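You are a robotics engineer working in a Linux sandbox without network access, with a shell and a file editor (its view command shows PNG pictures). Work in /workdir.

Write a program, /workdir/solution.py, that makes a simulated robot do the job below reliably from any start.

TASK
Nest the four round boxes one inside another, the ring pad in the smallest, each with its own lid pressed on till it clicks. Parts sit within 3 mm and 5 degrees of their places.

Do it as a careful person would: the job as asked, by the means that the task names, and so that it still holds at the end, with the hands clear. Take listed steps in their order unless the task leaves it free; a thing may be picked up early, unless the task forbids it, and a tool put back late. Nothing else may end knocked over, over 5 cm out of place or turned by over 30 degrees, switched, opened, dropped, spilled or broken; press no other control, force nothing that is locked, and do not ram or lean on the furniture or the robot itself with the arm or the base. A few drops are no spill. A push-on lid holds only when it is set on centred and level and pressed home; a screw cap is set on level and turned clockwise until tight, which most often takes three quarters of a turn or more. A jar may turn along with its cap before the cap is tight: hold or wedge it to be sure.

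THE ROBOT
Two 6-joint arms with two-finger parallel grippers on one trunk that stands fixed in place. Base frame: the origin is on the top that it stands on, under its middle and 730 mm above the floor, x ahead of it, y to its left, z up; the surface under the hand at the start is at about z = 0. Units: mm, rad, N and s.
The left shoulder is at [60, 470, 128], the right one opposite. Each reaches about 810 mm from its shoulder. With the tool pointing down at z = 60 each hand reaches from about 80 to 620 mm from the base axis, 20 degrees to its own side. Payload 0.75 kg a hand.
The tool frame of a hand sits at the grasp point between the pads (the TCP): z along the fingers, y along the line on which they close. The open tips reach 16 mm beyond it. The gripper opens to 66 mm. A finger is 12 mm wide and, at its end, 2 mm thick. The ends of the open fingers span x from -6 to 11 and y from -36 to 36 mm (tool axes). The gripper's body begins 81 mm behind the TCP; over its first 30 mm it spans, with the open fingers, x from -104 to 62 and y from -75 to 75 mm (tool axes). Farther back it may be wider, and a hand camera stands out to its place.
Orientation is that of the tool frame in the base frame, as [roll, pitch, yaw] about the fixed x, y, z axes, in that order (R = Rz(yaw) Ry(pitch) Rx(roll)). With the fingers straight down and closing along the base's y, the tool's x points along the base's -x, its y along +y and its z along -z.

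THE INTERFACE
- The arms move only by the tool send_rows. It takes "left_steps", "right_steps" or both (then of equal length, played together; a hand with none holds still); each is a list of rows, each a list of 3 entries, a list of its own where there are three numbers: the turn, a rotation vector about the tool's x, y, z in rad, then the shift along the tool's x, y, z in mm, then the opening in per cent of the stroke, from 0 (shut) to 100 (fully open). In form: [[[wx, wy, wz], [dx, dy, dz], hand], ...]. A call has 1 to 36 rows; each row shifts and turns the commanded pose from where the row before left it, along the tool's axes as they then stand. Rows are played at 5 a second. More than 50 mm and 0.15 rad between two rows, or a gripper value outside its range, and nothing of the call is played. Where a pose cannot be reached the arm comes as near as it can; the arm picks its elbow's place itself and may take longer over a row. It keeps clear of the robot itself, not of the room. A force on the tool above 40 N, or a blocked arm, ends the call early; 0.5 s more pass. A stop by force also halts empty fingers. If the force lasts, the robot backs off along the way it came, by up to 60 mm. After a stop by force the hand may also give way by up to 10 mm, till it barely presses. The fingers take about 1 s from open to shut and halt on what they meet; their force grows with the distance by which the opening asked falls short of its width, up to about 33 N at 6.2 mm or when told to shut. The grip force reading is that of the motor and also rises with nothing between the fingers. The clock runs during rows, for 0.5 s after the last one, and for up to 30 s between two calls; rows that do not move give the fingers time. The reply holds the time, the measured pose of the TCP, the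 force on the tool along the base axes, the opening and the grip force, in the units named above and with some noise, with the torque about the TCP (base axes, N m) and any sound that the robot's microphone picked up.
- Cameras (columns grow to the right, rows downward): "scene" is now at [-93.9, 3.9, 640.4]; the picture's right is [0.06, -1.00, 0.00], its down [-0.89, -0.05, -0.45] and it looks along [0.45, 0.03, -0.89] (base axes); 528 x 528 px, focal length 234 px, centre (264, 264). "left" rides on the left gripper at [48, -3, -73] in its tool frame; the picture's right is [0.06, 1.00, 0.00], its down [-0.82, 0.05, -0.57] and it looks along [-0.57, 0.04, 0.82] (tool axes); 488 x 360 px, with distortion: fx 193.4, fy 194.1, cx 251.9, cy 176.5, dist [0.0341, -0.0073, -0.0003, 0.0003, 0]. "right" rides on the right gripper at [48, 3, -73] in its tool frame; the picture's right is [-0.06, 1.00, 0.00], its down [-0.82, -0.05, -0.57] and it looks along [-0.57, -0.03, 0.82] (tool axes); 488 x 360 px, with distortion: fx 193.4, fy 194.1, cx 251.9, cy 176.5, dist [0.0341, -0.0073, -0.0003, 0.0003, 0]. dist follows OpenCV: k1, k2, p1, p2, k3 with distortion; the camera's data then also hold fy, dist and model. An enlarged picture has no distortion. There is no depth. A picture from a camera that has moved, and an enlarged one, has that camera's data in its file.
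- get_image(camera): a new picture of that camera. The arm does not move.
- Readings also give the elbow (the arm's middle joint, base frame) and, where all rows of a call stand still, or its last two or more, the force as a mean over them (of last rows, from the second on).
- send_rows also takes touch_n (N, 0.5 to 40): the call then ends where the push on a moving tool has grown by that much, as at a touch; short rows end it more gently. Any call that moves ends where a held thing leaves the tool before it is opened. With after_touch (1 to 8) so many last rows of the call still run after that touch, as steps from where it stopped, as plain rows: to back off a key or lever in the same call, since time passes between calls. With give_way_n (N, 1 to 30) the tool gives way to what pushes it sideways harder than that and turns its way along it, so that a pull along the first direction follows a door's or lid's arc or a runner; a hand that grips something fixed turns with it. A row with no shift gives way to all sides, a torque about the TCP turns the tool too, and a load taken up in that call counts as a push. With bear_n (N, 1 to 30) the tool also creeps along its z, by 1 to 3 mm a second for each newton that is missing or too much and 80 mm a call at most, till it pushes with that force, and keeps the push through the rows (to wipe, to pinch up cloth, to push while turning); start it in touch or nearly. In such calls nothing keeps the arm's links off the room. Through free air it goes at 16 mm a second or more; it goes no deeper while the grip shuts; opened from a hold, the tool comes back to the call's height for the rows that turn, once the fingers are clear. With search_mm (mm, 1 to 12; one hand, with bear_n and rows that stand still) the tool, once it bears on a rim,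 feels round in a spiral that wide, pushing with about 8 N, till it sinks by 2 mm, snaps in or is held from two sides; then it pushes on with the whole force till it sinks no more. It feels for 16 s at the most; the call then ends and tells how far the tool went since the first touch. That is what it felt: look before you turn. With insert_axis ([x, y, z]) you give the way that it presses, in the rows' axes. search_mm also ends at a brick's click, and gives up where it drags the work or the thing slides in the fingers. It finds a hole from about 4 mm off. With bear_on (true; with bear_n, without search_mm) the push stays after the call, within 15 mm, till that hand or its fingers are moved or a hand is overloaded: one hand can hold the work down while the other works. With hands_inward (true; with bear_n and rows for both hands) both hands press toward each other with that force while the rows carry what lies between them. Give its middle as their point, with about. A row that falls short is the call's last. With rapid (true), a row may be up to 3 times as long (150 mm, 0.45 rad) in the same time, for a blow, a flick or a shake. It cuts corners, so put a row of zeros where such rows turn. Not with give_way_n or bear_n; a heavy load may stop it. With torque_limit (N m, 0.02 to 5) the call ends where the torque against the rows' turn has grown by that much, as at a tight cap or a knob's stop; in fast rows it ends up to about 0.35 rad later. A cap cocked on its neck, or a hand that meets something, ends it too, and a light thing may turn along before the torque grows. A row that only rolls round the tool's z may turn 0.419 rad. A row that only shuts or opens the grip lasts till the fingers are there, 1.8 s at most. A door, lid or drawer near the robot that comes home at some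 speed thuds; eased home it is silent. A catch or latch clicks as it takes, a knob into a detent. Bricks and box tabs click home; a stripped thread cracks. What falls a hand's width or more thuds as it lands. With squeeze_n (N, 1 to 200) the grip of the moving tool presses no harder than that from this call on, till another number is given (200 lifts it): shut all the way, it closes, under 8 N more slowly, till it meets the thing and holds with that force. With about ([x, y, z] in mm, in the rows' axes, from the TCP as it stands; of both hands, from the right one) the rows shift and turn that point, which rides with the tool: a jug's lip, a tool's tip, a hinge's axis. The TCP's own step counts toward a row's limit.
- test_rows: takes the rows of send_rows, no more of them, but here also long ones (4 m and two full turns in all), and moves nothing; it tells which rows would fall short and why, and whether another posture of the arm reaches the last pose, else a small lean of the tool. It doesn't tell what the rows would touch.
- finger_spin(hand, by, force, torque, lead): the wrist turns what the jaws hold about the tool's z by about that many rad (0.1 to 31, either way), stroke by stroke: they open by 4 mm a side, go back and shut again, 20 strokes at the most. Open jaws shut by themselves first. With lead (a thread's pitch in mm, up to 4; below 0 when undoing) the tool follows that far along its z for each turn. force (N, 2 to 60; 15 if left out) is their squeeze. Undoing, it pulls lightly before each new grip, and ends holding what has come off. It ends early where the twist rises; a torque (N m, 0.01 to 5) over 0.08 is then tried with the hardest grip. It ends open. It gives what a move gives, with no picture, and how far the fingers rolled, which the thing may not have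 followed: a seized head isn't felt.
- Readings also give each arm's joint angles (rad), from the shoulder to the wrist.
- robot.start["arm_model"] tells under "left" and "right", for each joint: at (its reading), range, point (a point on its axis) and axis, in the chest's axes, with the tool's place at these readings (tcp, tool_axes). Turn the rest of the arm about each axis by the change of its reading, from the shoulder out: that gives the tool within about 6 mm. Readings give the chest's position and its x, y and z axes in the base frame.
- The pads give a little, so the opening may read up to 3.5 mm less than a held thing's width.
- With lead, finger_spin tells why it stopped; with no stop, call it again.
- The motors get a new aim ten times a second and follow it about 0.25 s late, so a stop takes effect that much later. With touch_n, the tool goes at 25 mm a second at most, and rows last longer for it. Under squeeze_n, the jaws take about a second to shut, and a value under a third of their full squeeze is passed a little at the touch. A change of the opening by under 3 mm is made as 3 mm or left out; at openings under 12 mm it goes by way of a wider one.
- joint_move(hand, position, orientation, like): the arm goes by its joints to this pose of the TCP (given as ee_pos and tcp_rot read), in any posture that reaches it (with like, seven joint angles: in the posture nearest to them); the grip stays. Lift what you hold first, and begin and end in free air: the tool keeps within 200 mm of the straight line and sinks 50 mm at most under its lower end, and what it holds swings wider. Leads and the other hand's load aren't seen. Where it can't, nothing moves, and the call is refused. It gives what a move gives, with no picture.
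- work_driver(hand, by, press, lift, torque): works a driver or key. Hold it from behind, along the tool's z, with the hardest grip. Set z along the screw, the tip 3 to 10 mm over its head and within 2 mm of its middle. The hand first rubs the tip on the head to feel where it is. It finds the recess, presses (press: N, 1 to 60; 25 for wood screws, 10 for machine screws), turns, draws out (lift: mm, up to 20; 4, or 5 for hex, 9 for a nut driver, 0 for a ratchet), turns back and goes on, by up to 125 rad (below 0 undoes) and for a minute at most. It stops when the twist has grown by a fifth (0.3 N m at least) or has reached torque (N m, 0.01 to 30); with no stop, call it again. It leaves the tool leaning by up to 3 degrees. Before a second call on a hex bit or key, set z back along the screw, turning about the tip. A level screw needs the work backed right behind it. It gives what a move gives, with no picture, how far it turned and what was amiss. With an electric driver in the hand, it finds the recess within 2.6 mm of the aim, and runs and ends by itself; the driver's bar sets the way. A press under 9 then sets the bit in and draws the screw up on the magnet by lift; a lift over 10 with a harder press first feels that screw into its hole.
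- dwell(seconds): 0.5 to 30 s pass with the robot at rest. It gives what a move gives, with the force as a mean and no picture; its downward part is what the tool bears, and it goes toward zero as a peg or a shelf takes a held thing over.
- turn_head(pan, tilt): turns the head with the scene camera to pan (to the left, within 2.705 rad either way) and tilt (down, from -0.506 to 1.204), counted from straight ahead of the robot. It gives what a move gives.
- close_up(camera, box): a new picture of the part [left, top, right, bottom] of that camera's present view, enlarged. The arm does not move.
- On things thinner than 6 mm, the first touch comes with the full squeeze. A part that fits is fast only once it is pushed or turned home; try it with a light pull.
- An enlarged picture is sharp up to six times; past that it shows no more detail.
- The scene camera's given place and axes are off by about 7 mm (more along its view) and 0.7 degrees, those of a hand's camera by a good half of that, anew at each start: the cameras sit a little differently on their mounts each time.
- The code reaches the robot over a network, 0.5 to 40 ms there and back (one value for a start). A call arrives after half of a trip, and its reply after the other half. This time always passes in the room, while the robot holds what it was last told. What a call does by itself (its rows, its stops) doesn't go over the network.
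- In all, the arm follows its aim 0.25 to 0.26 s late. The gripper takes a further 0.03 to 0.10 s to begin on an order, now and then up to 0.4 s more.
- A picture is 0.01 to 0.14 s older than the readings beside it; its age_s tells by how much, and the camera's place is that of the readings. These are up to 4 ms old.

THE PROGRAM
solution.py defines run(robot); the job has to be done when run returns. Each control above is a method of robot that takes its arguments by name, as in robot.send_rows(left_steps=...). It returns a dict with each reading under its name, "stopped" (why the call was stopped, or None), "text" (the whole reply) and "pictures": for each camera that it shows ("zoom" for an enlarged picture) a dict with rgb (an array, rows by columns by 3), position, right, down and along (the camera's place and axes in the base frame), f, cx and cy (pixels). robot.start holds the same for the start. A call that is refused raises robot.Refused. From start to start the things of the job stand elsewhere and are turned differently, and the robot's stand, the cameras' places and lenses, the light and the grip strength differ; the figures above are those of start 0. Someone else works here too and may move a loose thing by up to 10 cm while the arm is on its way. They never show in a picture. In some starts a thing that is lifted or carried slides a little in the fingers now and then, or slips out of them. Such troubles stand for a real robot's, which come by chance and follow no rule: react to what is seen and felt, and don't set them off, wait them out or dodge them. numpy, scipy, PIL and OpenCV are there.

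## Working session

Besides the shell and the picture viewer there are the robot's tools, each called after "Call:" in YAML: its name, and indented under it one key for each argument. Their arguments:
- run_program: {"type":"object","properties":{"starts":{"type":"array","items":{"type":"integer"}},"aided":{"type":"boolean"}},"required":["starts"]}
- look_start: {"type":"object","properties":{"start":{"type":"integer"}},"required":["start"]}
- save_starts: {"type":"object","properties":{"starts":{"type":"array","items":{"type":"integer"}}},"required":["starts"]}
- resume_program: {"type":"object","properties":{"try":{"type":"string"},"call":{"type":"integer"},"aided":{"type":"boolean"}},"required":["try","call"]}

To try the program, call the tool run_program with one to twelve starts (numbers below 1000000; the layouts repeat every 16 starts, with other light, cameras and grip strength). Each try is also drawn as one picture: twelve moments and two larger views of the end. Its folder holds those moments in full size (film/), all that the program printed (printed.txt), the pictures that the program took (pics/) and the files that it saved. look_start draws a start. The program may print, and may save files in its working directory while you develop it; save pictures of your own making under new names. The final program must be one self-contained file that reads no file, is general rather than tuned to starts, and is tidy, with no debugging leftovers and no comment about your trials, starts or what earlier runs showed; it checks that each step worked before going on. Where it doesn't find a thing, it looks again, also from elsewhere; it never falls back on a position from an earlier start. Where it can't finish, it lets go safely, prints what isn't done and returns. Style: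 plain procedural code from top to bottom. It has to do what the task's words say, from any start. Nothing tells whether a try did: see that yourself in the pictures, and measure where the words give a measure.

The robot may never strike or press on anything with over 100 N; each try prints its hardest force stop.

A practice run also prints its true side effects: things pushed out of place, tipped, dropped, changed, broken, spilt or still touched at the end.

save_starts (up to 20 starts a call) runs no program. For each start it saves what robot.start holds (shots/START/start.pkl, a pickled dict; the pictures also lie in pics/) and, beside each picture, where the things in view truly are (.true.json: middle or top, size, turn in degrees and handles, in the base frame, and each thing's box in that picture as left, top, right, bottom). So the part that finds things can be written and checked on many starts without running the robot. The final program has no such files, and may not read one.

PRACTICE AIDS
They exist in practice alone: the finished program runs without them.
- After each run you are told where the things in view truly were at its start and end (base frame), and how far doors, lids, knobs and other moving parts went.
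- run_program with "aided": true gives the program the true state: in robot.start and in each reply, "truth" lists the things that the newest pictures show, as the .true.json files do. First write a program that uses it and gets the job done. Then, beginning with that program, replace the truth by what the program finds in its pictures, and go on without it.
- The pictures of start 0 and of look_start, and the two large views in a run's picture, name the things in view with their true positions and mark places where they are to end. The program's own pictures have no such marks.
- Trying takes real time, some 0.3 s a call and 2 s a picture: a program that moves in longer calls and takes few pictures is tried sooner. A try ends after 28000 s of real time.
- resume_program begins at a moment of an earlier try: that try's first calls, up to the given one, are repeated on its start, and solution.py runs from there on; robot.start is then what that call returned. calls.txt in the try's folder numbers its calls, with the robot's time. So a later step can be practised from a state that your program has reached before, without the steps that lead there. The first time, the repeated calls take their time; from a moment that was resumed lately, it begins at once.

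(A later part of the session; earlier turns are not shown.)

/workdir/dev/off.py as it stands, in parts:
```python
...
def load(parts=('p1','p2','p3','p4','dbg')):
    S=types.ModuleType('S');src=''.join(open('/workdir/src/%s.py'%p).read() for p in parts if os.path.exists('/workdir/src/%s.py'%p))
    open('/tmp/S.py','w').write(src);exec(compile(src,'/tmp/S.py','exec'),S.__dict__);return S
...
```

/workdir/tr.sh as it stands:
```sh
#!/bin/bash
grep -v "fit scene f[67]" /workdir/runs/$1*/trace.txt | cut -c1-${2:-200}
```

```bash
cd /workdir; python3 - <<'E'
import pickle,numpy as np
L=pickle.load(open('runs/017_start32/log.pkl','rb'))
for i in (9,11,12,14,15,22,81): print(i,L[i]['r']['stopped'],'\n',L[i]['r']['text'],'\n', [k for k in L[i]['r']])
E
```

```text
9 None 
 time: 14.5
left_ee_pos: [162.3, 214.2, 204.6]
left_tcp_rot: [3.138, 0.098, 2.351]
left_ft_force: [2.8, -5.0, 3.0]
left_moment: [0.33, 0.18, 0.0]
left_finger_gap: 42.0
left_grasp_force: 0.2
left_joint angles: [1.223, -0.33, 0.0, 1.993, -0.044, 1.391, 0.436]
left_elbow: [46.2, 507.9, 431.0]
right_ee_pos: [330.4, -450.7, 193.3]
right_tcp_rot: [-3.14, -0.026, -3.072]
right_ft_force: [7.1, 1.9, 1.3]
right_moment: [0.06, 0.22, 0.0]
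right_finger_gap: 42.0
right_grasp_force: 0.1
right_joint angles: [0.073, -0.265, 0.0, 1.97, -0.002, 1.463, 0.002]
right_elbow: [38.9, -471.9, 433.0]
left joints allow a turn about the tool's z of: [3.491, -2.618]
chest position: [0.1, 0.2, 128.1]
chest axes: [[1.0, 0.0, 0.0], [0.0, 1.0, 0.0], [0.0, 0.0, 1.0]]
head pan, tilt: [-0.024, 1.201] 
 ['stopped', 'text', 'time', 'left_ee_pos', 'left_tcp_rot', 'left_ft_force', 'left_moment', 'left_finger_gap', 'left_grasp_force', 'left_joint angles', 'left_elbow', 'right_ee_pos', 'right_tcp_rot', 'right_ft_force', 'right_moment', 'right_finger_gap', 'right_grasp_force', 'right_joint angles', 'right_elbow', "left joints allow a turn about the tool's z of", 'chest position', 'chest axes', 'head pan, tilt', 'pictures']
11 None 
 time: 21.8
left_ee_pos: [174.7, 188.8, 190.5]
left_tcp_rot: [3.122, -0.133, -1.258]
left_ft_force: [-4.3, 8.6, -1.2]
left_moment: [0.46, 0.02, -0.24]
left_finger_gap: 42.0
left_grasp_force: 0.0
left_joint angles: [1.162, -0.258, 0.0, 1.979, 0.033, 1.29, 3.037]
left_elbow: [51.9, 486.8, 433.1]
left hand out of reach, approached as far as the arm can: row 32 (row 32: joint 6 at its end (1 is at the shoulder); short by 2.0 mm and 0.105 rad)
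right_ee_pos: [330.1, -450.8, 193.5]
right_tcp_rot: [-3.14, -0.025, -3.072]
right_ft_force: [6.0, 0.2, 0.2]
right_moment: [0.03, 0.11, -0.03]
right_finger_gap: 42.0
right_grasp_force: 0.1
right_joint angles: [0.073, -0.267, 0.0, 1.97, -0.002, 1.463, 0.002]
right_elbow: [38.1, -471.8, 433.0]
left joints allow a turn about the tool's z of: [6.109, 0.0]
chest position: [0.1, 0.2, 128.1]
chest axes: [[1.0, 0.0, 0.0], [0.0, 1.0, 0.0], [0.0, 0.0, 1.0]]
head pan, tilt: [-0.024, 1.201] 
 ['stopped', 'text', 'time', 'left_ee_pos', 'left_tcp_rot', 'left_ft_force', 'left_moment', 'left_finger_gap', 'left_grasp_force', 'left_joint angles', 'left_elbow', 'left hand out of reach, approached as far as the arm can', 'right_ee_pos', 'right_tcp_rot', 'right_ft_force', 'right_moment', 'right_finger_gap', 'right_grasp_force', 'right_joint angles', 'right_elbow', "left joints allow a turn about the tool's z of", 'chest position', 'chest axes', 'head pan, tilt', 'pictures']
12 None 
 time: 22.5
left_ee_pos: [176.7, 189.2, 190.5]
left_tcp_rot: [3.112, -0.134, -1.243]
left_ft_force: [-4.2, 8.9, -1.9]
left_moment: [0.37, 0.03, -0.17]
left_finger_gap: 42.0
left_grasp_force: 0.1
left_joint angles: [1.15, -0.257, 0.0, 1.977, 0.044, 1.29, 3.037]
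left_elbow: [51.9, 486.8, 433.1]
left hand out of reach, approached as far as the arm can: row 1 (row 1: joint 6 at its end (1 is at the shoulder); short by 3.0 mm and 0.105 rad)
right_ee_pos: [330.1, -450.8, 193.5]
right_tcp_rot: [-3.14, -0.025, -3.072]
right_ft_force: [5.5, 0.8, 0.4]
right_moment: [0.06, 0.11, 0.0]
right_finger_gap: 42.0
right_grasp_force: 0.0
right_joint angles: [0.073, -0.267, 0.0, 1.97, -0.002, 1.463, 0.002]
right_elbow: [38.1, -471.8, 433.0]
left joints allow a turn about the tool's z of: [6.109, 0.0]
chest position: [0.1, 0.2, 128.1]
chest axes: [[1.0, 0.0, 0.0], [0.0, 1.0, 0.0], [0.0, 0.0, 1.0]]
head pan, tilt: [-0.024, 1.201] 
 ['stopped', 'text', 'time', 'left_ee_pos', 'left_tcp_rot', 'left_ft_force', 'left_moment', 'left_finger_gap', 'left_grasp_force', 'left_joint angles', 'left_elbow', 'left hand out of reach, approached as far as the arm can', 'right_ee_pos', 'right_tcp_rot', 'right_ft_force', 'right_moment', 'right_finger_gap', 'right_grasp_force', 'right_joint angles', 'right_elbow', "left joints allow a turn about the tool's z of", 'chest position', 'chest axes', 'head pan, tilt', 'pictures']
14 None 
 time: 30.2
left_ee_pos: [129.5, 8.6, 271.3]
left_tcp_rot: [3.009, 0.267, 1.178]
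left_ft_force: [-2.5, 17.9, -10.8]
left_moment: [-0.38, 0.08, 0.03]
left_finger_gap: 42.0
left_grasp_force: 0.2
left_joint angles: [1.41, 0.182, 0.0, 1.223, 0.024, 1.442, -0.534]
left_elbow: [78.1, 359.0, 412.1]
right_ee_pos: [330.0, -450.9, 193.8]
right_tcp_rot: [-3.14, -0.023, -3.072]
right_ft_force: [4.0, 0.2, -0.4]
right_moment: [0.07, 0.07, 0.0]
right_finger_gap: 42.0
right_grasp_force: 0.1
right_joint angles: [0.072, -0.269, 0.0, 1.972, -0.002, 1.463, 0.002]
right_elbow: [38.1, -471.8, 433.0]
left joints allow a turn about the tool's z of: [2.443, -3.491]
chest position: [0.1, 0.2, 128.1]
chest axes: [[1.0, 0.0, 0.0], [0.0, 1.0, 0.0], [0.0, 0.0, 1.0]]
head pan, tilt: [-0.024, 1.201] 
 ['stopped', 'text', 'time', 'left_ee_pos', 'left_tcp_rot', 'left_ft_force', 'left_moment', 'left_finger_gap', 'left_grasp_force', 'left_joint angles', 'left_elbow', 'right_ee_pos', 'right_tcp_rot', 'right_ft_force', 'right_moment', 'right_finger_gap', 'right_grasp_force', 'right_joint angles', 'right_elbow', "left joints allow a turn about the tool's z of", 'chest position', 'chest axes', 'head pan, tilt', 'pictures']
15 None 
 time: 31.8
left_ee_pos: [139.2, -74.3, 300.5]
left_tcp_rot: [2.845, 0.148, 0.639]
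left_ft_force: [-2.2, 13.5, -6.4]
left_moment: [-0.25, 0.01, -0.04]
left_finger_gap: 42.0
left_grasp_force: 0.0
left_joint angles: [1.433, 0.693, 0.0, 0.279, -0.017, 1.84, -1.056]
left_elbow: [93.1, 235.1, 321.1]
left hand out of reach, approached as far as the arm can: row 5 (row 5: the arm is stretched; short by 4.0 mm and 0.035 rad)
right_ee_pos: [329.9, -450.9, 194.0]
right_tcp_rot: [-3.14, -0.021, -3.072]
right_ft_force: [2.9, -0.2, -0.1]
right_moment: [0.04, 0.06, 0.01]
right_finger_gap: 42.0
right_grasp_force: 0.0
right_joint angles: [0.072, -0.269, 0.0, 1.972, -0.002, 1.463, 0.002]
right_elbow: [38.1, -471.8, 433.0]
left joints allow a turn about the tool's z of: [1.92, -4.014]
chest position: [0.1, 0.2, 128.1]
chest axes: [[1.0, 0.0, 0.0], [0.0, 1.0, 0.0], [0.0, 0.0, 1.0]]
head pan, tilt: [-0.024, 1.201] 
 ['stopped', 'text', 'time', 'left_ee_pos', 'left_tcp_rot', 'left_ft_force', 'left_moment', 'left_finger_gap', 'left_grasp_force', 'left_joint angles', 'left_elbow', 'left hand out of reach, approached as far as the arm can', 'right_ee_pos', 'right_tcp_rot', 'right_ft_force', 'right_moment', 'right_finger_gap', 'right_grasp_force', 'right_joint angles', 'right_elbow', "left joints allow a turn about the tool's z of", 'chest position', 'chest axes', 'head pan, tilt', 'pictures']
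22 None 
 time: 42.6
left_ee_pos: [138.8, -74.5, 300.6]
left_tcp_rot: [2.847, 0.145, 0.639]
left_ft_force: [0.4, 6.0, 0.8]
left_moment: [-0.66, -0.02, -0.04]
left_finger_gap: 41.3
left_grasp_force: 0.2
left_joint angles: [1.435, 0.717, 0.0, 0.232, -0.021, 1.864, -1.058]
left_elbow: [93.0, 230.2, 315.2]
right_ee_pos: [164.9, -123.2, 176.8]
right_tcp_rot: [3.051, 0.157, -2.47]
right_ft_force: [-2.5, -17.2, -7.8]
right_moment: [0.22, -0.06, 0.01]
right_finger_gap: 49.9
right_grasp_force: 0.0
right_joint angles: [1.286, -0.089, 0.0, 1.857, -0.017, 1.194, 0.613]
right_elbow: [69.0, -439.1, 432.0]
right hand out of reach, approached as far as the arm can: row 5 (row 5: the arm would meet the other arm; short by 16.0 mm and 0.052 rad)
right joints allow a turn about the tool's z of: [2.443, -3.665]
the right wrist leant on something, up to 6 N
chest position: [0.1, 0.2, 128.1]
chest axes: [[1.0, 0.0, 0.0], [0.0, 1.0, 0.0], [0.0, 0.0, 1.0]]
head pan, tilt: [-0.024, 1.201] 
 ['stopped', 'text', 'time', 'left_ee_pos', 'left_tcp_rot', 'left_ft_force', 'left_moment', 'left_finger_gap', 'left_grasp_force', 'left_joint angles', 'left_elbow', 'right_ee_pos', 'right_tcp_rot', 'right_ft_force', 'right_moment', 'right_finger_gap', 'right_grasp_force', 'right_joint angles', 'right_elbow', 'right hand out of reach, approached as far as the arm can', "right joints allow a turn about the tool's z of", 'the right wrist leant on something, up to 6 N', 'chest position', 'chest axes', 'head pan, tilt', 'pictures']
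81 stopped in row 5 (left hand): the force on the tool passed its limit at 59 N (the readings are from after the stop); the commanded pose is now the measured one 
 time: 139.1
left_ee_pos: [121.4, 222.8, 49.4]
left_tcp_rot: [-3.105, 0.061, 1.536]
left_ft_force: [-3.8, 8.6, 0.6]
left_moment: [-0.3, -0.14, -0.05]
left_finger_gap: 30.7
left_grasp_force: 0.0
left_joint angles: [1.285, -0.166, 0.0, 2.402, 0.07, 0.862, -0.368]
left_elbow: [62.1, 460.9, 433.9]
right_ee_pos: [587.2, -471.4, 290.5]
right_tcp_rot: [2.91, 0.286, -2.798]
right_ft_force: [-6.7, 1.2, -2.7]
right_moment: [-0.03, -0.4, -0.14]
right_finger_gap: 49.9
right_grasp_force: 0.0
right_joint angles: [-0.127, 0.74, 0.0, 0.239, 0.368, 1.99, -0.326]
right_elbow: [304.2, -500.7, 308.9]
left joints allow a turn about the tool's z of: [2.618, -3.316]
chest position: [-0.0, 0.2, 128.1]
chest axes: [[1.0, 0.0001, 0.0], [-0.0001, 1.0, 0.0], [0.0, 0.0, 1.0]]
head pan, tilt: [-0.024, 1.201]
stops so far: 1, the hardest at 59 N
stopped in row 5 (left hand): the force on the tool passed its limit at 59 N (the readings are from after the stop); the commanded pose is now the measured one 
 ['stopped', 'text', 'time', 'left_ee_pos', 'left_tcp_rot', 'left_ft_force', 'left_moment', 'left_finger_gap', 'left_grasp_force', 'left_joint angles', 'left_elbow', 'right_ee_pos', 'right_tcp_rot', 'right_ft_force', 'right_moment', 'right_finger_gap', 'right_grasp_force', 'right_joint angles', 'right_elbow', "left joints allow a turn about the tool's z of", 'chest position', 'chest axes', 'head pan, tilt', 'stops so far', 'stopped in row 5 (left hand)', 'pictures']
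```

```bash
cd /workdir; ./tr.sh 017_start37 220 | grep -v "   fit" | grep -v "   move"| head -150
```

```text
    3 tips left 0.005 -0.012 [ 3.57 -4.35 -5.43]
    7 tips right 0.005 0.015 [ 0.83 -3.13 -5.21]
   33 STEP the ring pad in the purple box 0
   33 CHECKPOINT insert_pad_grey_0 call 19
   33 PICK grey pad right lean 0.000 side 0 bearings 0.848 1.209 cost 1.745
   38    grey pad 134/136 [151.55 -17.44   9.78] axis [ -3. -14.]
   41    grey pad 138/139 [151.63 -17.34   9.64] axis [ -6. -19.]
   46 gap 33.100 of 35.100
   48    grey pad 103/107 [152.16 -17.76  40.62] axis [-11. -27.] held [ 1.17  0.04 11.24] [ 8. -0.]
   54    grey pad 68/108 [ 195.36 -115.97   69.16] axis [ -3. -15.] held [ 2.01  0.16 14.05] [21. -0.]
   54    purple box 227/228 [ 194.65 -115.39   10.21] axis [-1.  0.]
   57    grey pad 87/109 [ 195.59 -114.93   48.83] axis [1. 1.] held [ 1.49  0.03 14.88] [20. -1.]
   57    purple box 169/169 [ 194.59 -115.33   10.2 ] axis [-0.  1.]
   59    grey pad 107/109 [ 194.57 -115.23   39.49] axis [-1. -2.] held [ 1.39 -0.01 15.08] [21. -0.]
   59    purple box 150/151 [ 194.62 -115.06   10.19] axis [-0.  1.]
   63 pad [ -0.45  -0.06 -13.59] 13.553
   67    grey pad 76/76 [ 194.5  -115.14   12.86] axis [ 5. -5.]
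   67    purple box 305/321 [ 194.95 -114.8    10.12] axis [0. 1.]
   67 RESULT grey pad [-0.45 -0.35 -0.26] 0.007
   67 STEP the lid on the purple box 0
   67 CHECKPOINT close_box_purple_0 call 44
   67 PICK purple lid right lean 0.087 side 0 bearings 1.599 1.208 cost 1.545
   72    purple lid 113/158 [410.32 -99.33   7.36] axis [-3.  7.]
   75    purple lid 99/142 [410.08 -99.3    7.83] axis [-1.  5.]
   79 gap 14.400 of 16.000
   82    purple lid 181/217 [ 409.84 -100.04   37.92] axis [12.  1.] held [ 1.37  0.15 15.28] [-80. -12.]
   89    purple lid 75/92 [ 193.2  -114.95   71.22] axis [2. 8.] held [ 1.06  0.2  15.96] [-89. -12.]
   89    purple box 150/154 [ 194.91 -114.79   10.19] axis [0. 1.]
   91    purple lid 77/89 [ 194.97 -114.29   50.51] axis [1. 0.] held [ 0.92  0.17 16.23] [-85. -11.]
   91    purple box 73/73 [ 194.89 -114.73   10.17] axis [0. 1.]
   94    purple lid 75/88 [ 194.47 -114.58   39.74] axis [-0.  3.] held [ 0.87  0.15 16.34] [-83. -11.]
   94    purple box 51/51 [ 194.77 -114.79   10.18] axis [0. 1.]
   97 lid [-0.86 -0.32 -6.94]
   99 lid [ -0.23  -0.15 -10.47]
  100 press 3.000 [ 193.44 -115.29   41.51] [-1.9 -4.4  0.8] False
  101 press 5.500 [ 193.43 -115.53   41.11] [-2.8 -4.3  2.8] False
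  102 press 8.000 [ 193.34 -115.82   40.41] [ 2.5  9.1 10. ] False
  103    TEXT 68 None ['heard: snap']
  103 press 10.500 [ 193.23 -116.66   39.5 ] [0.1 0.2 9.3] True
  109    purple lid 139/149 [ 193.64 -116.25   23.4 ] axis [27. -3.]
  109 CLOSED purple lid [-1.13 -1.46 -2.12] 0.027
  109 STEP the pink box in the teal one 0
  109 CHECKPOINT nest_open_box_pink_0 call 75
  109 PICK pink box right lean 0.000 side -1 bearings 1.038 0.583 cost 2.476
  114    pink box 183/186 [ 175.28 -275.47   10.19] axis [2. 4.]
  117    pink box 136/156 [ 175.45 -275.7    10.11] axis [2. 5.]
  121 gap 2.300 of 2.750
  123    pink box 246/250 [ 173.79 -276.9    38.79] axis [6. 5.] held [ 1.48 56.54 54.68] [ 1. -1.]
  130    pink box 249/258 [297.79  13.14 125.33] axis [-16. -25.] held [ 1.66 56.15 54.81] [-4.  2.]
  130    teal box 222/224 [300.48  10.61   9.28] axis [4. 1.]
  134    pink box 249/254 [298.18  14.38  91.38] axis [-1.  3.] held [ 1.56 56.09 54.79] [-4.  2.]
  134    teal box 226/227 [300.45  10.64   9.26] axis [4. 0.]
  138    pink box 187/191 [294.56  17.46  32.45] axis [3. 4.] held [ 1.78 56.39 54.62] [-4.  1.]
  138    teal box 223/228 [300.45  10.62   9.26] axis [5. 0.]
  140    pink box 175/182 [295.33  18.96  17.09] axis [-1. -2.] held [ 1.76 56.52 54.67] [-3.  1.]
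  140    teal box 202/208 [300.39  10.63   9.28] axis [5. 0.]
  151    pink box 276/312 [296.48  18.82  12.68] axis [3. 2.]
  151    teal box 251/273 [300.94  11.02   9.32] axis [6. 0.]
  151 RESULT pink box [-4.46  7.8   0.37] 0.003
  151 STEP the yellow box in the pink one 0
  151 CHECKPOINT nest_open_box_yellow_0 call 105
  151 PICK yellow box left lean 0.000 side 1 bearings -0.719 -0.826 cost 2.508
  162    yellow box 203/209 [395.27 176.68   8.94] axis [8. 3.]
  164    yellow box 193/202 [395.3  176.96   9.03] axis [6. 2.]
  168 gap 2.300 of 2.650
  171    yellow box 354/378 [395.65 177.2   39.58] axis [ 0. -2.] held [ -0.28 -37.99  34.64] [-2. -4.]
  176    yellow box 335/363 [294.55  16.31 127.44] axis [-5. -3.] held [ -0.24 -37.94  35.01] [-1. -9.]
  176    pink box 201/305 [296.85  18.91  12.46] axis [0. 1.]
  180    yellow box 331/355 [293.03  15.83  72.1 ] axis [ 0. -2.] held [ -0.28 -37.89  34.99] [ -1. -10.]
  180    pink box 177/212 [296.92  18.89  12.47] axis [1. 1.]
  184    yellow box 267/278 [290.41  12.93  37.04] axis [-2. -1.] held [ -0.34 -37.84  35.05] [  1. -14.]
  184    pink box 202/231 [297.04  18.88  12.47] axis [1. 1.]
  186    yellow box 245/255 [290.49  12.57  20.9 ] axis [-3.  2.] held [ -0.35 -37.81  35.03] [  2. -14.]
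  186    pink box 170/203 [297.07  18.88  12.49] axis [1. 1.]
  193    yellow box 319/340 [291.44  12.19  15.64] axis [4. 0.]
  193    pink box 240/274 [297.25  18.77  12.49] axis [1. 1.]
  193 RESULT yellow box [-5.81 -6.58  0.14] 0.004
  193 STEP the purple box in the middle of the yellow one 0
  193 CHECKPOINT centre_closed_box_purple_0 call 134
  193 PICK purple lid right lean 0.087 side 0 bearings 1.210 1.123 cost 0.595
  205    purple lid 114/124 [ 193.58 -116.03   23.7 ] axis [3. 6.]
  208    purple lid 103/115 [ 193.39 -115.96   23.76] axis [3. 4.]
  212 gap 14.400 of 16.000
  214    purple lid 74/84 [ 194.38 -115.52   54.34] axis [3. 2.] held [ 2.13  0.   16.85] [-88.   0.]
  221    purple lid 103/116 [292.64  11.24 139.83] axis [-2. -4.] held [ 2.23 -0.   16.75] [-89.  -1.]
  221    yellow box 248/274 [291.55  12.14  15.56] axis [0. 0.]
  225    purple lid 75/82 [291.27  11.45  93.66] axis [5. 2.] held [ 2.26  0.05 16.63] [-93.  -1.]
  225    yellow box 205/248 [291.54  12.18  15.6 ] axis [ 0. -0.]
  228    purple lid 72/83 [291.66  12.11  53.96] axis [ 6. 10.] held [ 2.59  0.06 16.03] [-101.   -0.]
  228    yellow box 158/196 [291.49  12.13  15.65] axis [ 0. -0.]
  230    purple lid 68/82 [291.51  12.29  38.65] axis [2. 5.] held [ 2.72  0.09 15.83] [-104.   -0.]
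  230    yellow box 118/147 [291.53  12.1   15.66] axis [0. 0.]
  237    purple lid 122/181 [291.59  12.49  34.65] axis [ -9. -14.]
  237    yellow box 206/250 [291.59  12.29  15.67] axis [1. 0.]
  237 RESULT purple lid [0.   0.2  0.63] 0.017
  237 MISSED purple lid 18 108
  237 STEP the purple box in the middle of the yellow one 1
  237 CHECKPOINT centre_closed_box_purple_1 call 163
  237 PICK purple lid left lean 0.087 side 0 bearings -0.297 -1.102 cost 1.990
  250    purple lid 88/120 [292.69  12.79  34.07] axis [-30. -44.]
  252    purple lid 84/119 [292.78  12.62  33.79] axis [-26. -22.]
  258 gap 14.400 of 16.000
  260    purple lid 64/82 [294.17  11.31  38.24] axis [ -9. -23.] held [-0.12 -0.02 15.86] [-106.    1.]
  260    yellow box 148/161 [292.35  12.12  15.6 ] axis [2. 0.]
  302    purple lid 108/174 [292.6   11.21  34.54] axis [-14.   4.]
  302    yellow box 243/261 [292.79  11.47  15.61] axis [ 3. -0.]
  302 RESULT purple lid [-0.19 -0.26  0.58] 0.015
  302 MISSED purple lid 17 96
  302 STEP the purple box in the middle of the yellow one 2
  302 CHECKPOINT centre_closed_box_purple_2 call 193
  309 PICK purple lid left lean 0.087 side 0 bearings -1.101 -1.101 cost 1.078
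  315    purple lid 87/126 [292.69  11.2   34.71] axis [ 2. -6.]
  318    purple lid 91/115 [292.6   11.3   34.67] axis [ 10. -17.]
  321 gap 14.000 of 16.000
  324    purple lid 64/86 [293.49  12.54  39.56] axis [  7. -14.] held [ 1.62  0.02 17.32] [-84.   0.]
  324    yellow box 161/177 [292.84  11.44  15.58] axis [ 3. -0.]
  332    purple lid 106/184 [293.16  11.2   34.77] axis [-6. -8.]
  332    yellow box 249/270 [293.    11.22  15.58] axis [ 3. -0.]
  332 RESULT purple lid [ 0.17 -0.02  0.84] 0.010
  332 MISSED purple lid 26 113
  332 STEP the purple box in the middle of the yellow one 3
  332 CHECKPOINT centre_closed_box_purple_3 call 213
  338 PICK purple lid left lean 0.000 side 0 bearings -1.362 -1.101 cost 1.082
  344    purple lid 89/122 [293.23  11.08  34.69] axis [ 8. -6.]
  347    purple lid 94/111 [293.23  11.2   34.67] axis [  9. -14.]
  351 gap 14.000 of 16.000
  353    purple lid 66/94 [294.47  11.78  39.79] axis [ 10. -19.] held [-0.64  0.07 17.19] [-9.  0.]
  353    yellow box 163/177 [292.99  11.11  15.56] axis [3. 0.]
  376    purple lid 113/185 [293.48  11.57  34.46] axis [ -9. -10.]
  376    yellow box 253/273 [293.23  10.5   15.55] axis [ 3. -0.]
  376 RESULT purple lid [0.25 1.07 0.55] 0.013
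  376 MISSED purple lid 40 128
  376 STEP the purple box in the middle of the yellow one 4
  376 CHECKPOINT centre_closed_box_purple_4 call 238
  382 PICK purple lid right lean 0.087 side 0 bearings 1.118 1.119 cost 1.025
  388    purple lid 107/125 [293.45  11.41  34.7 ] axis [ 6. 22.]
  391    purple lid 98/113 [293.4   11.24  34.69] axis [10. 29.]
  395 gap 14.000 of 16.000
  397    purple lid 65/80 [293.52  11.31  39.92] axis [16. 34.] held [ 2.17  0.04 17.3 ] [-95.   0.]
  397    yellow box 135/165 [293.22  10.49  15.54] axis [ 4. -0.]
  425    purple lid 112/180 [293.22  10.18  34.75] axis [ -4. -10.]
  425    yellow box 206/248 [293.53  11.36  15.57] axis [4. 0.]
  425 RESULT purple lid [-0.31 -1.18  0.83] 0.011
  425 MISSED purple lid 19 101
  425 STEP the purple box in the middle of the yellow one 5
  425 CHECKPOINT centre_closed_box_purple_5 call 267
  432 PICK purple lid left lean 0.000 side 0 bearings -1.362 -1.100 cost 1.089
  438    purple lid 90/123 [293.38  10.32  34.65] axis [ 5. -8.]
  440    purple lid 90/112 [293.35  10.35  34.76] axis [ 5. -8.]
  444 gap 14.000 of 16.000
```

```bash
cd /workdir/dev; time python3 replay.py 017_start37 237 238 | tail -20
```

```text
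  237    fit right f388 teb:150/151 pib:139/158 yeb:206/250 pul:122/181
  237    purple lid 122/181 [291.59  12.49  34.66] axis [ -9. -14.]
  237    yellow box 206/250 [291.59  12.29  15.67] axis [1. 0.]
  237 RESULT purple lid [0.   0.2  0.63] 0.017
  237    fit scene f706 teb:174/176 pib:52/67 yeb:59/70 tel:158/171 pil:108/122 yel:167/180 pul:18/108
  237    fit scene f706 teb:174/176 pib:52/67 yeb:59/70 tel:158/171 pil:108/122 yel:167/180
  237 MISSED purple lid 18 108
  237    fit scene f706 pul:24/44
  237    fit scene f706 pul:26/40
  237 STEP the purple box in the middle of the yellow one 1
  237 PICK purple lid left lean 0.087 side 0 bearings -0.297 -1.102 cost 1.977
real	0m11.269s
user	0m21.137s
sys	0m0.278s
```

View /tmp/m.png

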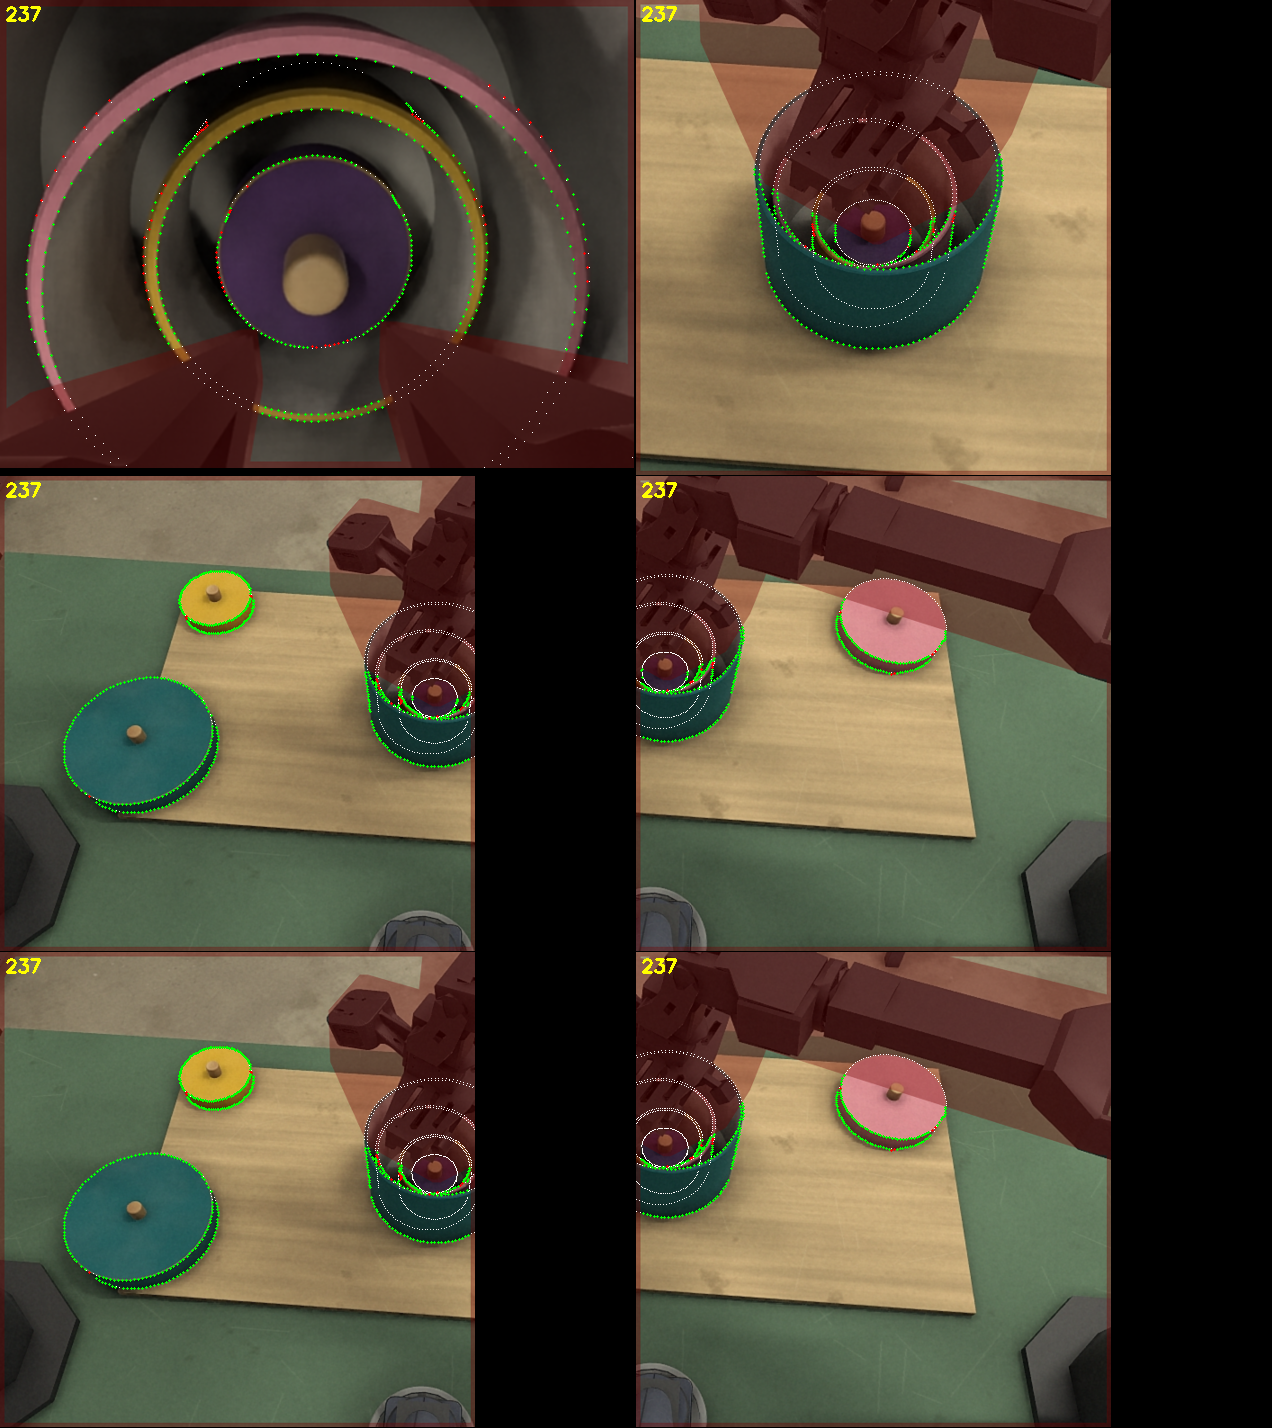

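```bash
cd /workdir; for s in 33 34; do ./tr.sh 017_start$s 200 | grep -E "STEP|RESULT|CLOSED|TROUBLE|MISSED|ASIDE|PICK|teal box" ; echo; done; cat start0/pics/000_scene.true.json 2>/dev/null | head -80; ls start0/pics shots/0 shots/0/pics
```

```text
   33 STEP the ring pad in the purple box 0
   33 PICK grey pad left lean 0.000 side 0 bearings -1.050 -1.412 cost 1.733
   75 RESULT grey pad [-0.32  0.63 -0.05] 0.019
   75 STEP the lid on the purple box 0
   75 PICK purple lid right lean 0.262 side 0 bearings 1.657 1.404 cost 2.829
  139 CLOSED purple lid [-0.61 -1.81 -1.81] 0.002
  139 STEP the pink box in the teal one 0
  139 PICK pink box right lean 0.000 side 1 bearings 1.200 1.376 cost 2.368
  160    teal box 194/195 [290.39  -0.54   9.16] axis [2. 1.]
  163    teal box 174/178 [290.29  -0.47   9.18] axis [3. 2.]
  167    teal box 117/129 [290.17  -0.45   9.28] axis [3. 3.]
  170    teal box 95/110 [290.15  -0.53   9.35] axis [3. 3.]
  176    teal box 137/139 [290.19  -0.52   9.38] axis [3. 3.]
  176 RESULT pink box [ 8.44 -1.72  0.56] 0.006
  176 STEP the yellow box in the pink one 0
  176 PICK yellow box left lean 0.000 side 1 bearings -0.718 -0.841 cost 2.639
  222 RESULT yellow box [-6.21 -5.37  0.06] 0.005
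  222 STEP the purple box in the middle of the yellow one 0
  222 PICK purple lid left lean 0.087 side 0 bearings -1.414 -1.116 cost 0.420
  264 RESULT purple lid [0.09 1.22 1.06] 0.008
  264 MISSED purple lid 16 84
  264 STEP the purple box in the middle of the yellow one 1
  270 PICK purple lid right lean 0.000 side 0 bearings 1.105 1.103 cost 1.061
  298 RESULT purple lid [-0.23 -0.56  0.62] 0.018
  298 STEP the lid on the yellow box 0
  298 PICK yellow lid left lean 0.087 side 0 bearings -0.500 -1.116 cost 0.821
  350 CLOSED yellow lid [ 0.4   1.28 -0.36] 0.006
  350 STEP the yellow box in the middle of the pink one 0
  350 PICK yellow lid left lean 0.087 side 0 bearings -1.115 -1.102 cost 0.077
  372 RESULT yellow lid [ 0.49  0.05 -0.1 ] 0.007
  372 STEP the lid on the pink box 0
  372 PICK pink lid right lean 0.087 side 0 bearings 0.623 1.099 cost 0.862
  416 CLOSED pink lid [ 0.48  0.48 -0.16] 0.003
  416 STEP the pink box in the middle of the teal one 0
  416 PICK pink lid right lean 0.087 side 0 bearings 1.099 1.115 cost 0.102
  430    teal box 220/236 [289.8   -0.36   8.94] axis [10.  2.]
  439    teal box 244/246 [289.74  -0.28   8.96] axis [10.  2.]
  439 RESULT pink lid [0.35 0.16 0.55] 0.005
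  439 STEP the lid on the teal box 0
  439 PICK teal lid left lean 0.087 side 0 bearings -0.820 -1.116 cost 0.979
  466    teal box 120/120 [289.77  -0.26   8.89] axis [10.  2.]
  468    teal box 73/73 [289.77  -0.26   8.89] axis [10.  2.]
  470    teal box 68/68 [289.77  -0.26   8.9 ] axis [10.  2.]
  492 CLOSED teal lid [ 0.56  1.19 -0.79] 0.013

   32 STEP the ring pad in the purple box 0
   32 PICK grey pad right lean -0.087 side 0 bearings 2.292 1.181 cost 2.688
   68 RESULT grey pad [ 0.56 -2.59  5.2 ] 0.031
   82 RESULT grey pad [ 0.41 -0.52  0.18] 0.015
   82 STEP the lid on the purple box 0
   82 PICK purple lid right lean 0.000 side 0 bearings 0.873 1.180 cost 1.185
  129 CLOSED purple lid [-0.98 -2.28 -1.84] 0.028
  129 STEP the pink box in the teal one 0
  129 PICK pink box right lean 0.000 side 1 bearings 0.439 1.248 cost 2.305
  153    teal box 200/204 [345.04 -38.49   9.28] axis [2. 1.]
  156    teal box 183/192 [344.97 -38.38   9.28] axis [3. 1.]
  160    teal box 142/147 [344.89 -38.37   9.29] axis [3. 1.]
  162    teal box 126/138 [344.79 -38.41   9.32] axis [3. 1.]
  168    teal box 181/187 [344.98 -37.46   9.34] axis [4. 1.]
  168 RESULT pink box [ 8.39 -2.33  1.  ] 0.001
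  168 STEP the yellow box in the pink one 0
  168 ASIDE yellow box [220.  20.   9.] 4.171
  168 PICK yellow box left lean 0.087 side -1 bearings -0.965 -1.229 cost 4.171
  226 PICK yellow box right lean 0.000 side 1 bearings 1.256 1.234 cost 2.561
  272 RESULT yellow box [ 8.86 -2.07  0.28] 0.003
  272 STEP the purple box in the middle of the yellow one 0
  272 PICK purple lid right lean 0.087 side 0 bearings 1.180 0.956 cost 0.361
  322 RESULT purple lid [-1.54  0.15  0.43] 0.014
  322 STEP the purple box in the middle of the yellow one 1
  322 PICK purple lid right lean 0.000 side 0 bearings 0.959 1.218 cost 1.165
  361 RESULT purple lid [0.4  0.93 0.5 ] 0.018
  361 STEP the lid on the yellow box 0
  361 PICK yellow lid left lean 0.262 side 0 bearings -0.447 -1.037 cost 1.523
  418 CLOSED yellow lid [-0.23 -0.29 -0.22] 0.006
  418 STEP the yellow box in the middle of the pink one 0
  418 PICK yellow lid right lean 0.087 side 0 bearings 0.956 0.972 cost 0.211
  464 RESULT yellow lid [-0.34 -0.77 -0.02] 0.009
  464 STEP the lid on the pink box 0
  464 PICK pink lid right lean 0.087 side 0 bearings 0.397 0.972 cost 0.684
  512 CLOSED pink lid [ 0.02 -0.56 -0.03] 0.003
  512 STEP the pink box in the middle of the teal one 0
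  512 PICK pink lid right lean 0.087 side 0 bearings 0.972 0.988 cost 0.063
  524    teal box 245/257 [345.15 -36.86   9.14] axis [ 8. -0.]
  538    teal box 289/296 [345.28 -36.57   9.17] axis [ 8. -0.]
  538 RESULT pink lid [-0.24 -0.89  0.37] 0.001
  538 STEP the lid on the teal box 0
  538 PICK teal lid left lean 0.262 side 0 bearings -0.737 -1.058 cost 1.596
  567    teal box 130/130 [345.35 -36.51   9.14] axis [ 8. -0.]
  569    teal box 90/91 [345.38 -36.5    9.15] axis [ 9. -0.]
  571    teal box 71/71 [345.35 -36.49   9.16] axis [ 8. -0.]
  590 CLOSED teal lid [ 0.18 -0.24 -0.75] 0.003

shots/0:
pics
start.pkl

shots/0/pics:
000_left.json
000_left.png
000_left.true.json
000_right.json
000_right.png
000_right.true.json
000_scene.json
000_scene.png
000_scene.true.json

start0/pics:
000_left.json
000_left.png
000_right.json
000_right.png
000_scene.json
000_scene.png
```

View /workdir/runs/017_start34/film.png

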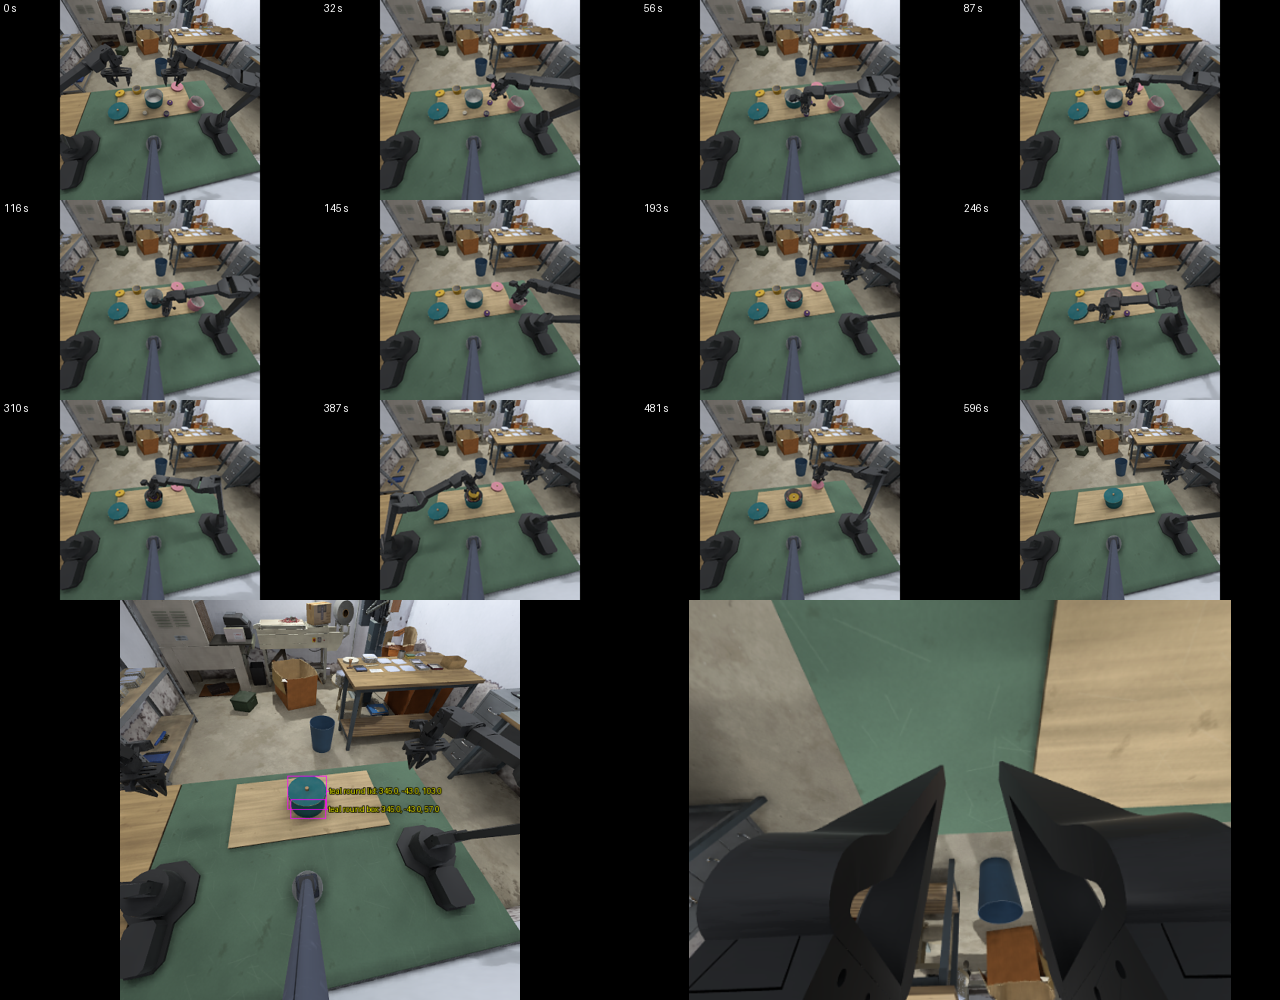

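```bash
cd /workdir; cat shots/0/pics/000_scene.true.json | head -c 3500; echo; python3 - <<'E'
import cv2
im=cv2.imread('/workdir/start0/pics/000_scene.png');print(im.shape)
cv2.imwrite('/tmp/m.png',cv2.resize(im,None,fx=2,fy=2,interpolation=cv2.INTER_CUBIC))
E
```

```text
{"time_s": 0.0, "things": [{"name": "pink round box", "centre": [151.0, -274.0, 45.0], "size": [116.0, 116.0, 72.0], "yaw": 16.0, "tilt": 0, "foot_top_z": [9.0, 81.0], "box": [340, 263, 392, 311]}, {"name": "yellow round box", "centre": [401.0, 136.0, 34.0], "size": [80.0, 80.0, 49.0], "yaw": -106.0, "tilt": 0, "foot_top_z": [9.0, 58.0], "box": [216, 198, 242, 226]}, {"name": "purple round box", "centre": [118.0, -97.0, 22.0], "size": [44.0, 43.0, 26.0], "yaw": 144.0, "tilt": 0, "foot_top_z": [9.0, 35.0], "box": [292, 289, 309, 306]}, {"name": "ring pad", "centre": [100.0, -25.0, 20.0], "size": [35.0, 35.0, 21.0], "yaw": -48.0, "tilt": 0, "foot_top_z": [9.0, 30.0], "box": [268, 296, 281, 310]}, {"name": "teal round lid", "centre": [177.0, 292.0, 28.0], "size": [159.0, 159.0, 37.0], "yaw": -169.0, "tilt": 0, "foot_top_z": [9.0, 46.0], "box": [139, 247, 197, 299]}, {"name": "pink round lid", "centre": [354.0, -170.0, 26.0], "size": [123.0, 123.0, 34.0], "yaw": 98.0, "tilt": 0, "foot_top_z": [9.0, 43.0], "box": [302, 213, 341, 248]}, {"name": "yellow round lid", "centre": [348.0, 330.0, 25.0], "size": [87.0, 87.0, 31.0], "yaw": 98.0, "tilt": 0, "foot_top_z": [9.0, 40.0], "box": [155, 213, 184, 237]}, {"name": "purple round lid", "centre": [402.0, 10.0, 23.0], "size": [51.0, 49.0, 28.0], "yaw": -98.0, "tilt": 0, "foot_top_z": [9.0, 37.0], "box": [259, 209, 274, 221]}, {"name": "teal round box", "centre": [245.0, 5.0, 57.0], "size": [152.0, 152.0, 95.0], "yaw": -90.0, "tilt": 0, "foot_top_z": [9.0, 104.0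], "box": [239, 220, 294, 281]}, {"name": "round box board", "centre": [245.0, 5.0, 5.0], "size": [660.0, 320.0, 9.0], "yaw": 90.0, "tilt": 0, "foot_top_z": [0.0, 9.0], "box": [148, 213, 381, 315]}]}
(528, 528, 3)
```

View /tmp/m.png

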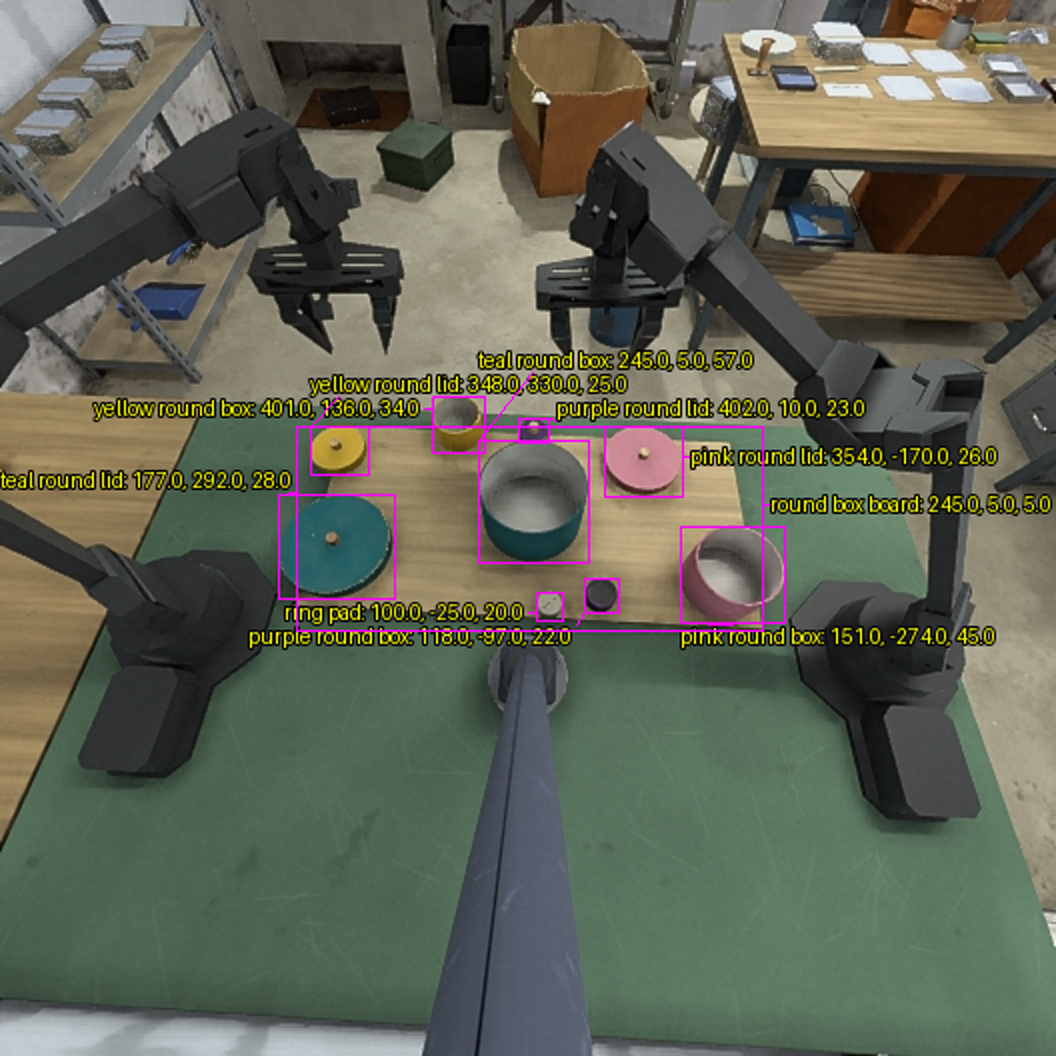

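```bash
cd /workdir; python3 - <<'E'
import pickle,glob
for d in sorted(glob.glob('runs/*')):
    try: L=pickle.load(open(d+'/log.pkl','rb'))
    except Exception: continue
    n=[l for e in L for l in e['r'].get('text','').splitlines() if 'out of reach' in l or 'leant' in l]
    if n and '32' not in d: print(d,len(n),n[:2])
E
cd dev; python3 replay.py 017_start34 54 82 | tail -32
```

```text
runs/008_start14 1 ['right hand out of reach, approached as far as the arm can: row 18 (row 18: joint 6 at its end (1 is at the shoulder); short by 5.0 mm and 0.105 rad)']
runs/008_start5 1 ['right hand out of reach, approached as far as the arm can: row 18 (row 18: joint 6 at its end (1 is at the shoulder); short by 4.0 mm and 0.105 rad)']
   56    fit right f488 teb:17/17 pub:210/221 grp:72/102
   56    grey pad 72/102 [ 204.7  -123.     71.09] axis [-1. -7.] held [-1.38  0.27  9.82] [92.  0.]
   56    purple box 210/221 [ 203.94 -124.76   11.07] axis [-0.  0.]
   58    fit right f488 teb:9/9 pub:156/164 grp:74/102
   58    grey pad 74/102 [ 204.69 -123.77   52.  ] axis [-1. -2.] held [-1.33  0.29  9.72] [93.  0.]
   58    purple box 156/164 [ 203.83 -124.45   11.07] axis [-0.  0.]
   60    fit right f488 teb:7/7 pub:128/130 grp:94/100
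   60    grey pad 94/100 [ 203.97 -124.15   42.01] axis [-2. -8.] held [-1.38  0.27  9.74] [95.  0.]
   60    purple box 128/130 [ 203.68 -124.37   11.06] axis [0. 1.]
   64 pad [ 0.76 -0.04 -6.83] 7.889
   68    fit right f488 teb:12/12 pub:249/263 grp:67/82
   68    grey pad 67/82 [ 203.88 -125.08   19.21] axis [-3. 31.]
   68    purple box 249/263 [ 203.32 -122.48   11.01] axis [1. 1.]
   68 RESULT grey pad [ 0.56 -2.59  5.2 ] 0.031
   82    fit right f488 teb:10/10 pub:292/305 grp:58/72
   82    grey pad 58/72 [ 203.52 -122.84   14.17] axis [  4. -15.]
   82    purple box 292/305 [ 203.11 -122.31   10.99] axis [1. 1.]
   82 RESULT grey pad [ 0.41 -0.52  0.18] 0.015
   82    fit scene f664 teb:107/108 pib:172/200 yeb:176/188 pub:35/41 tel:157/173 pil:32/32 yel:158/181
   82 STEP the lid on the purple box 0
   82 PICK purple lid right lean 0.000 side 0 bearings 0.873 1.180 cost 1.185
```

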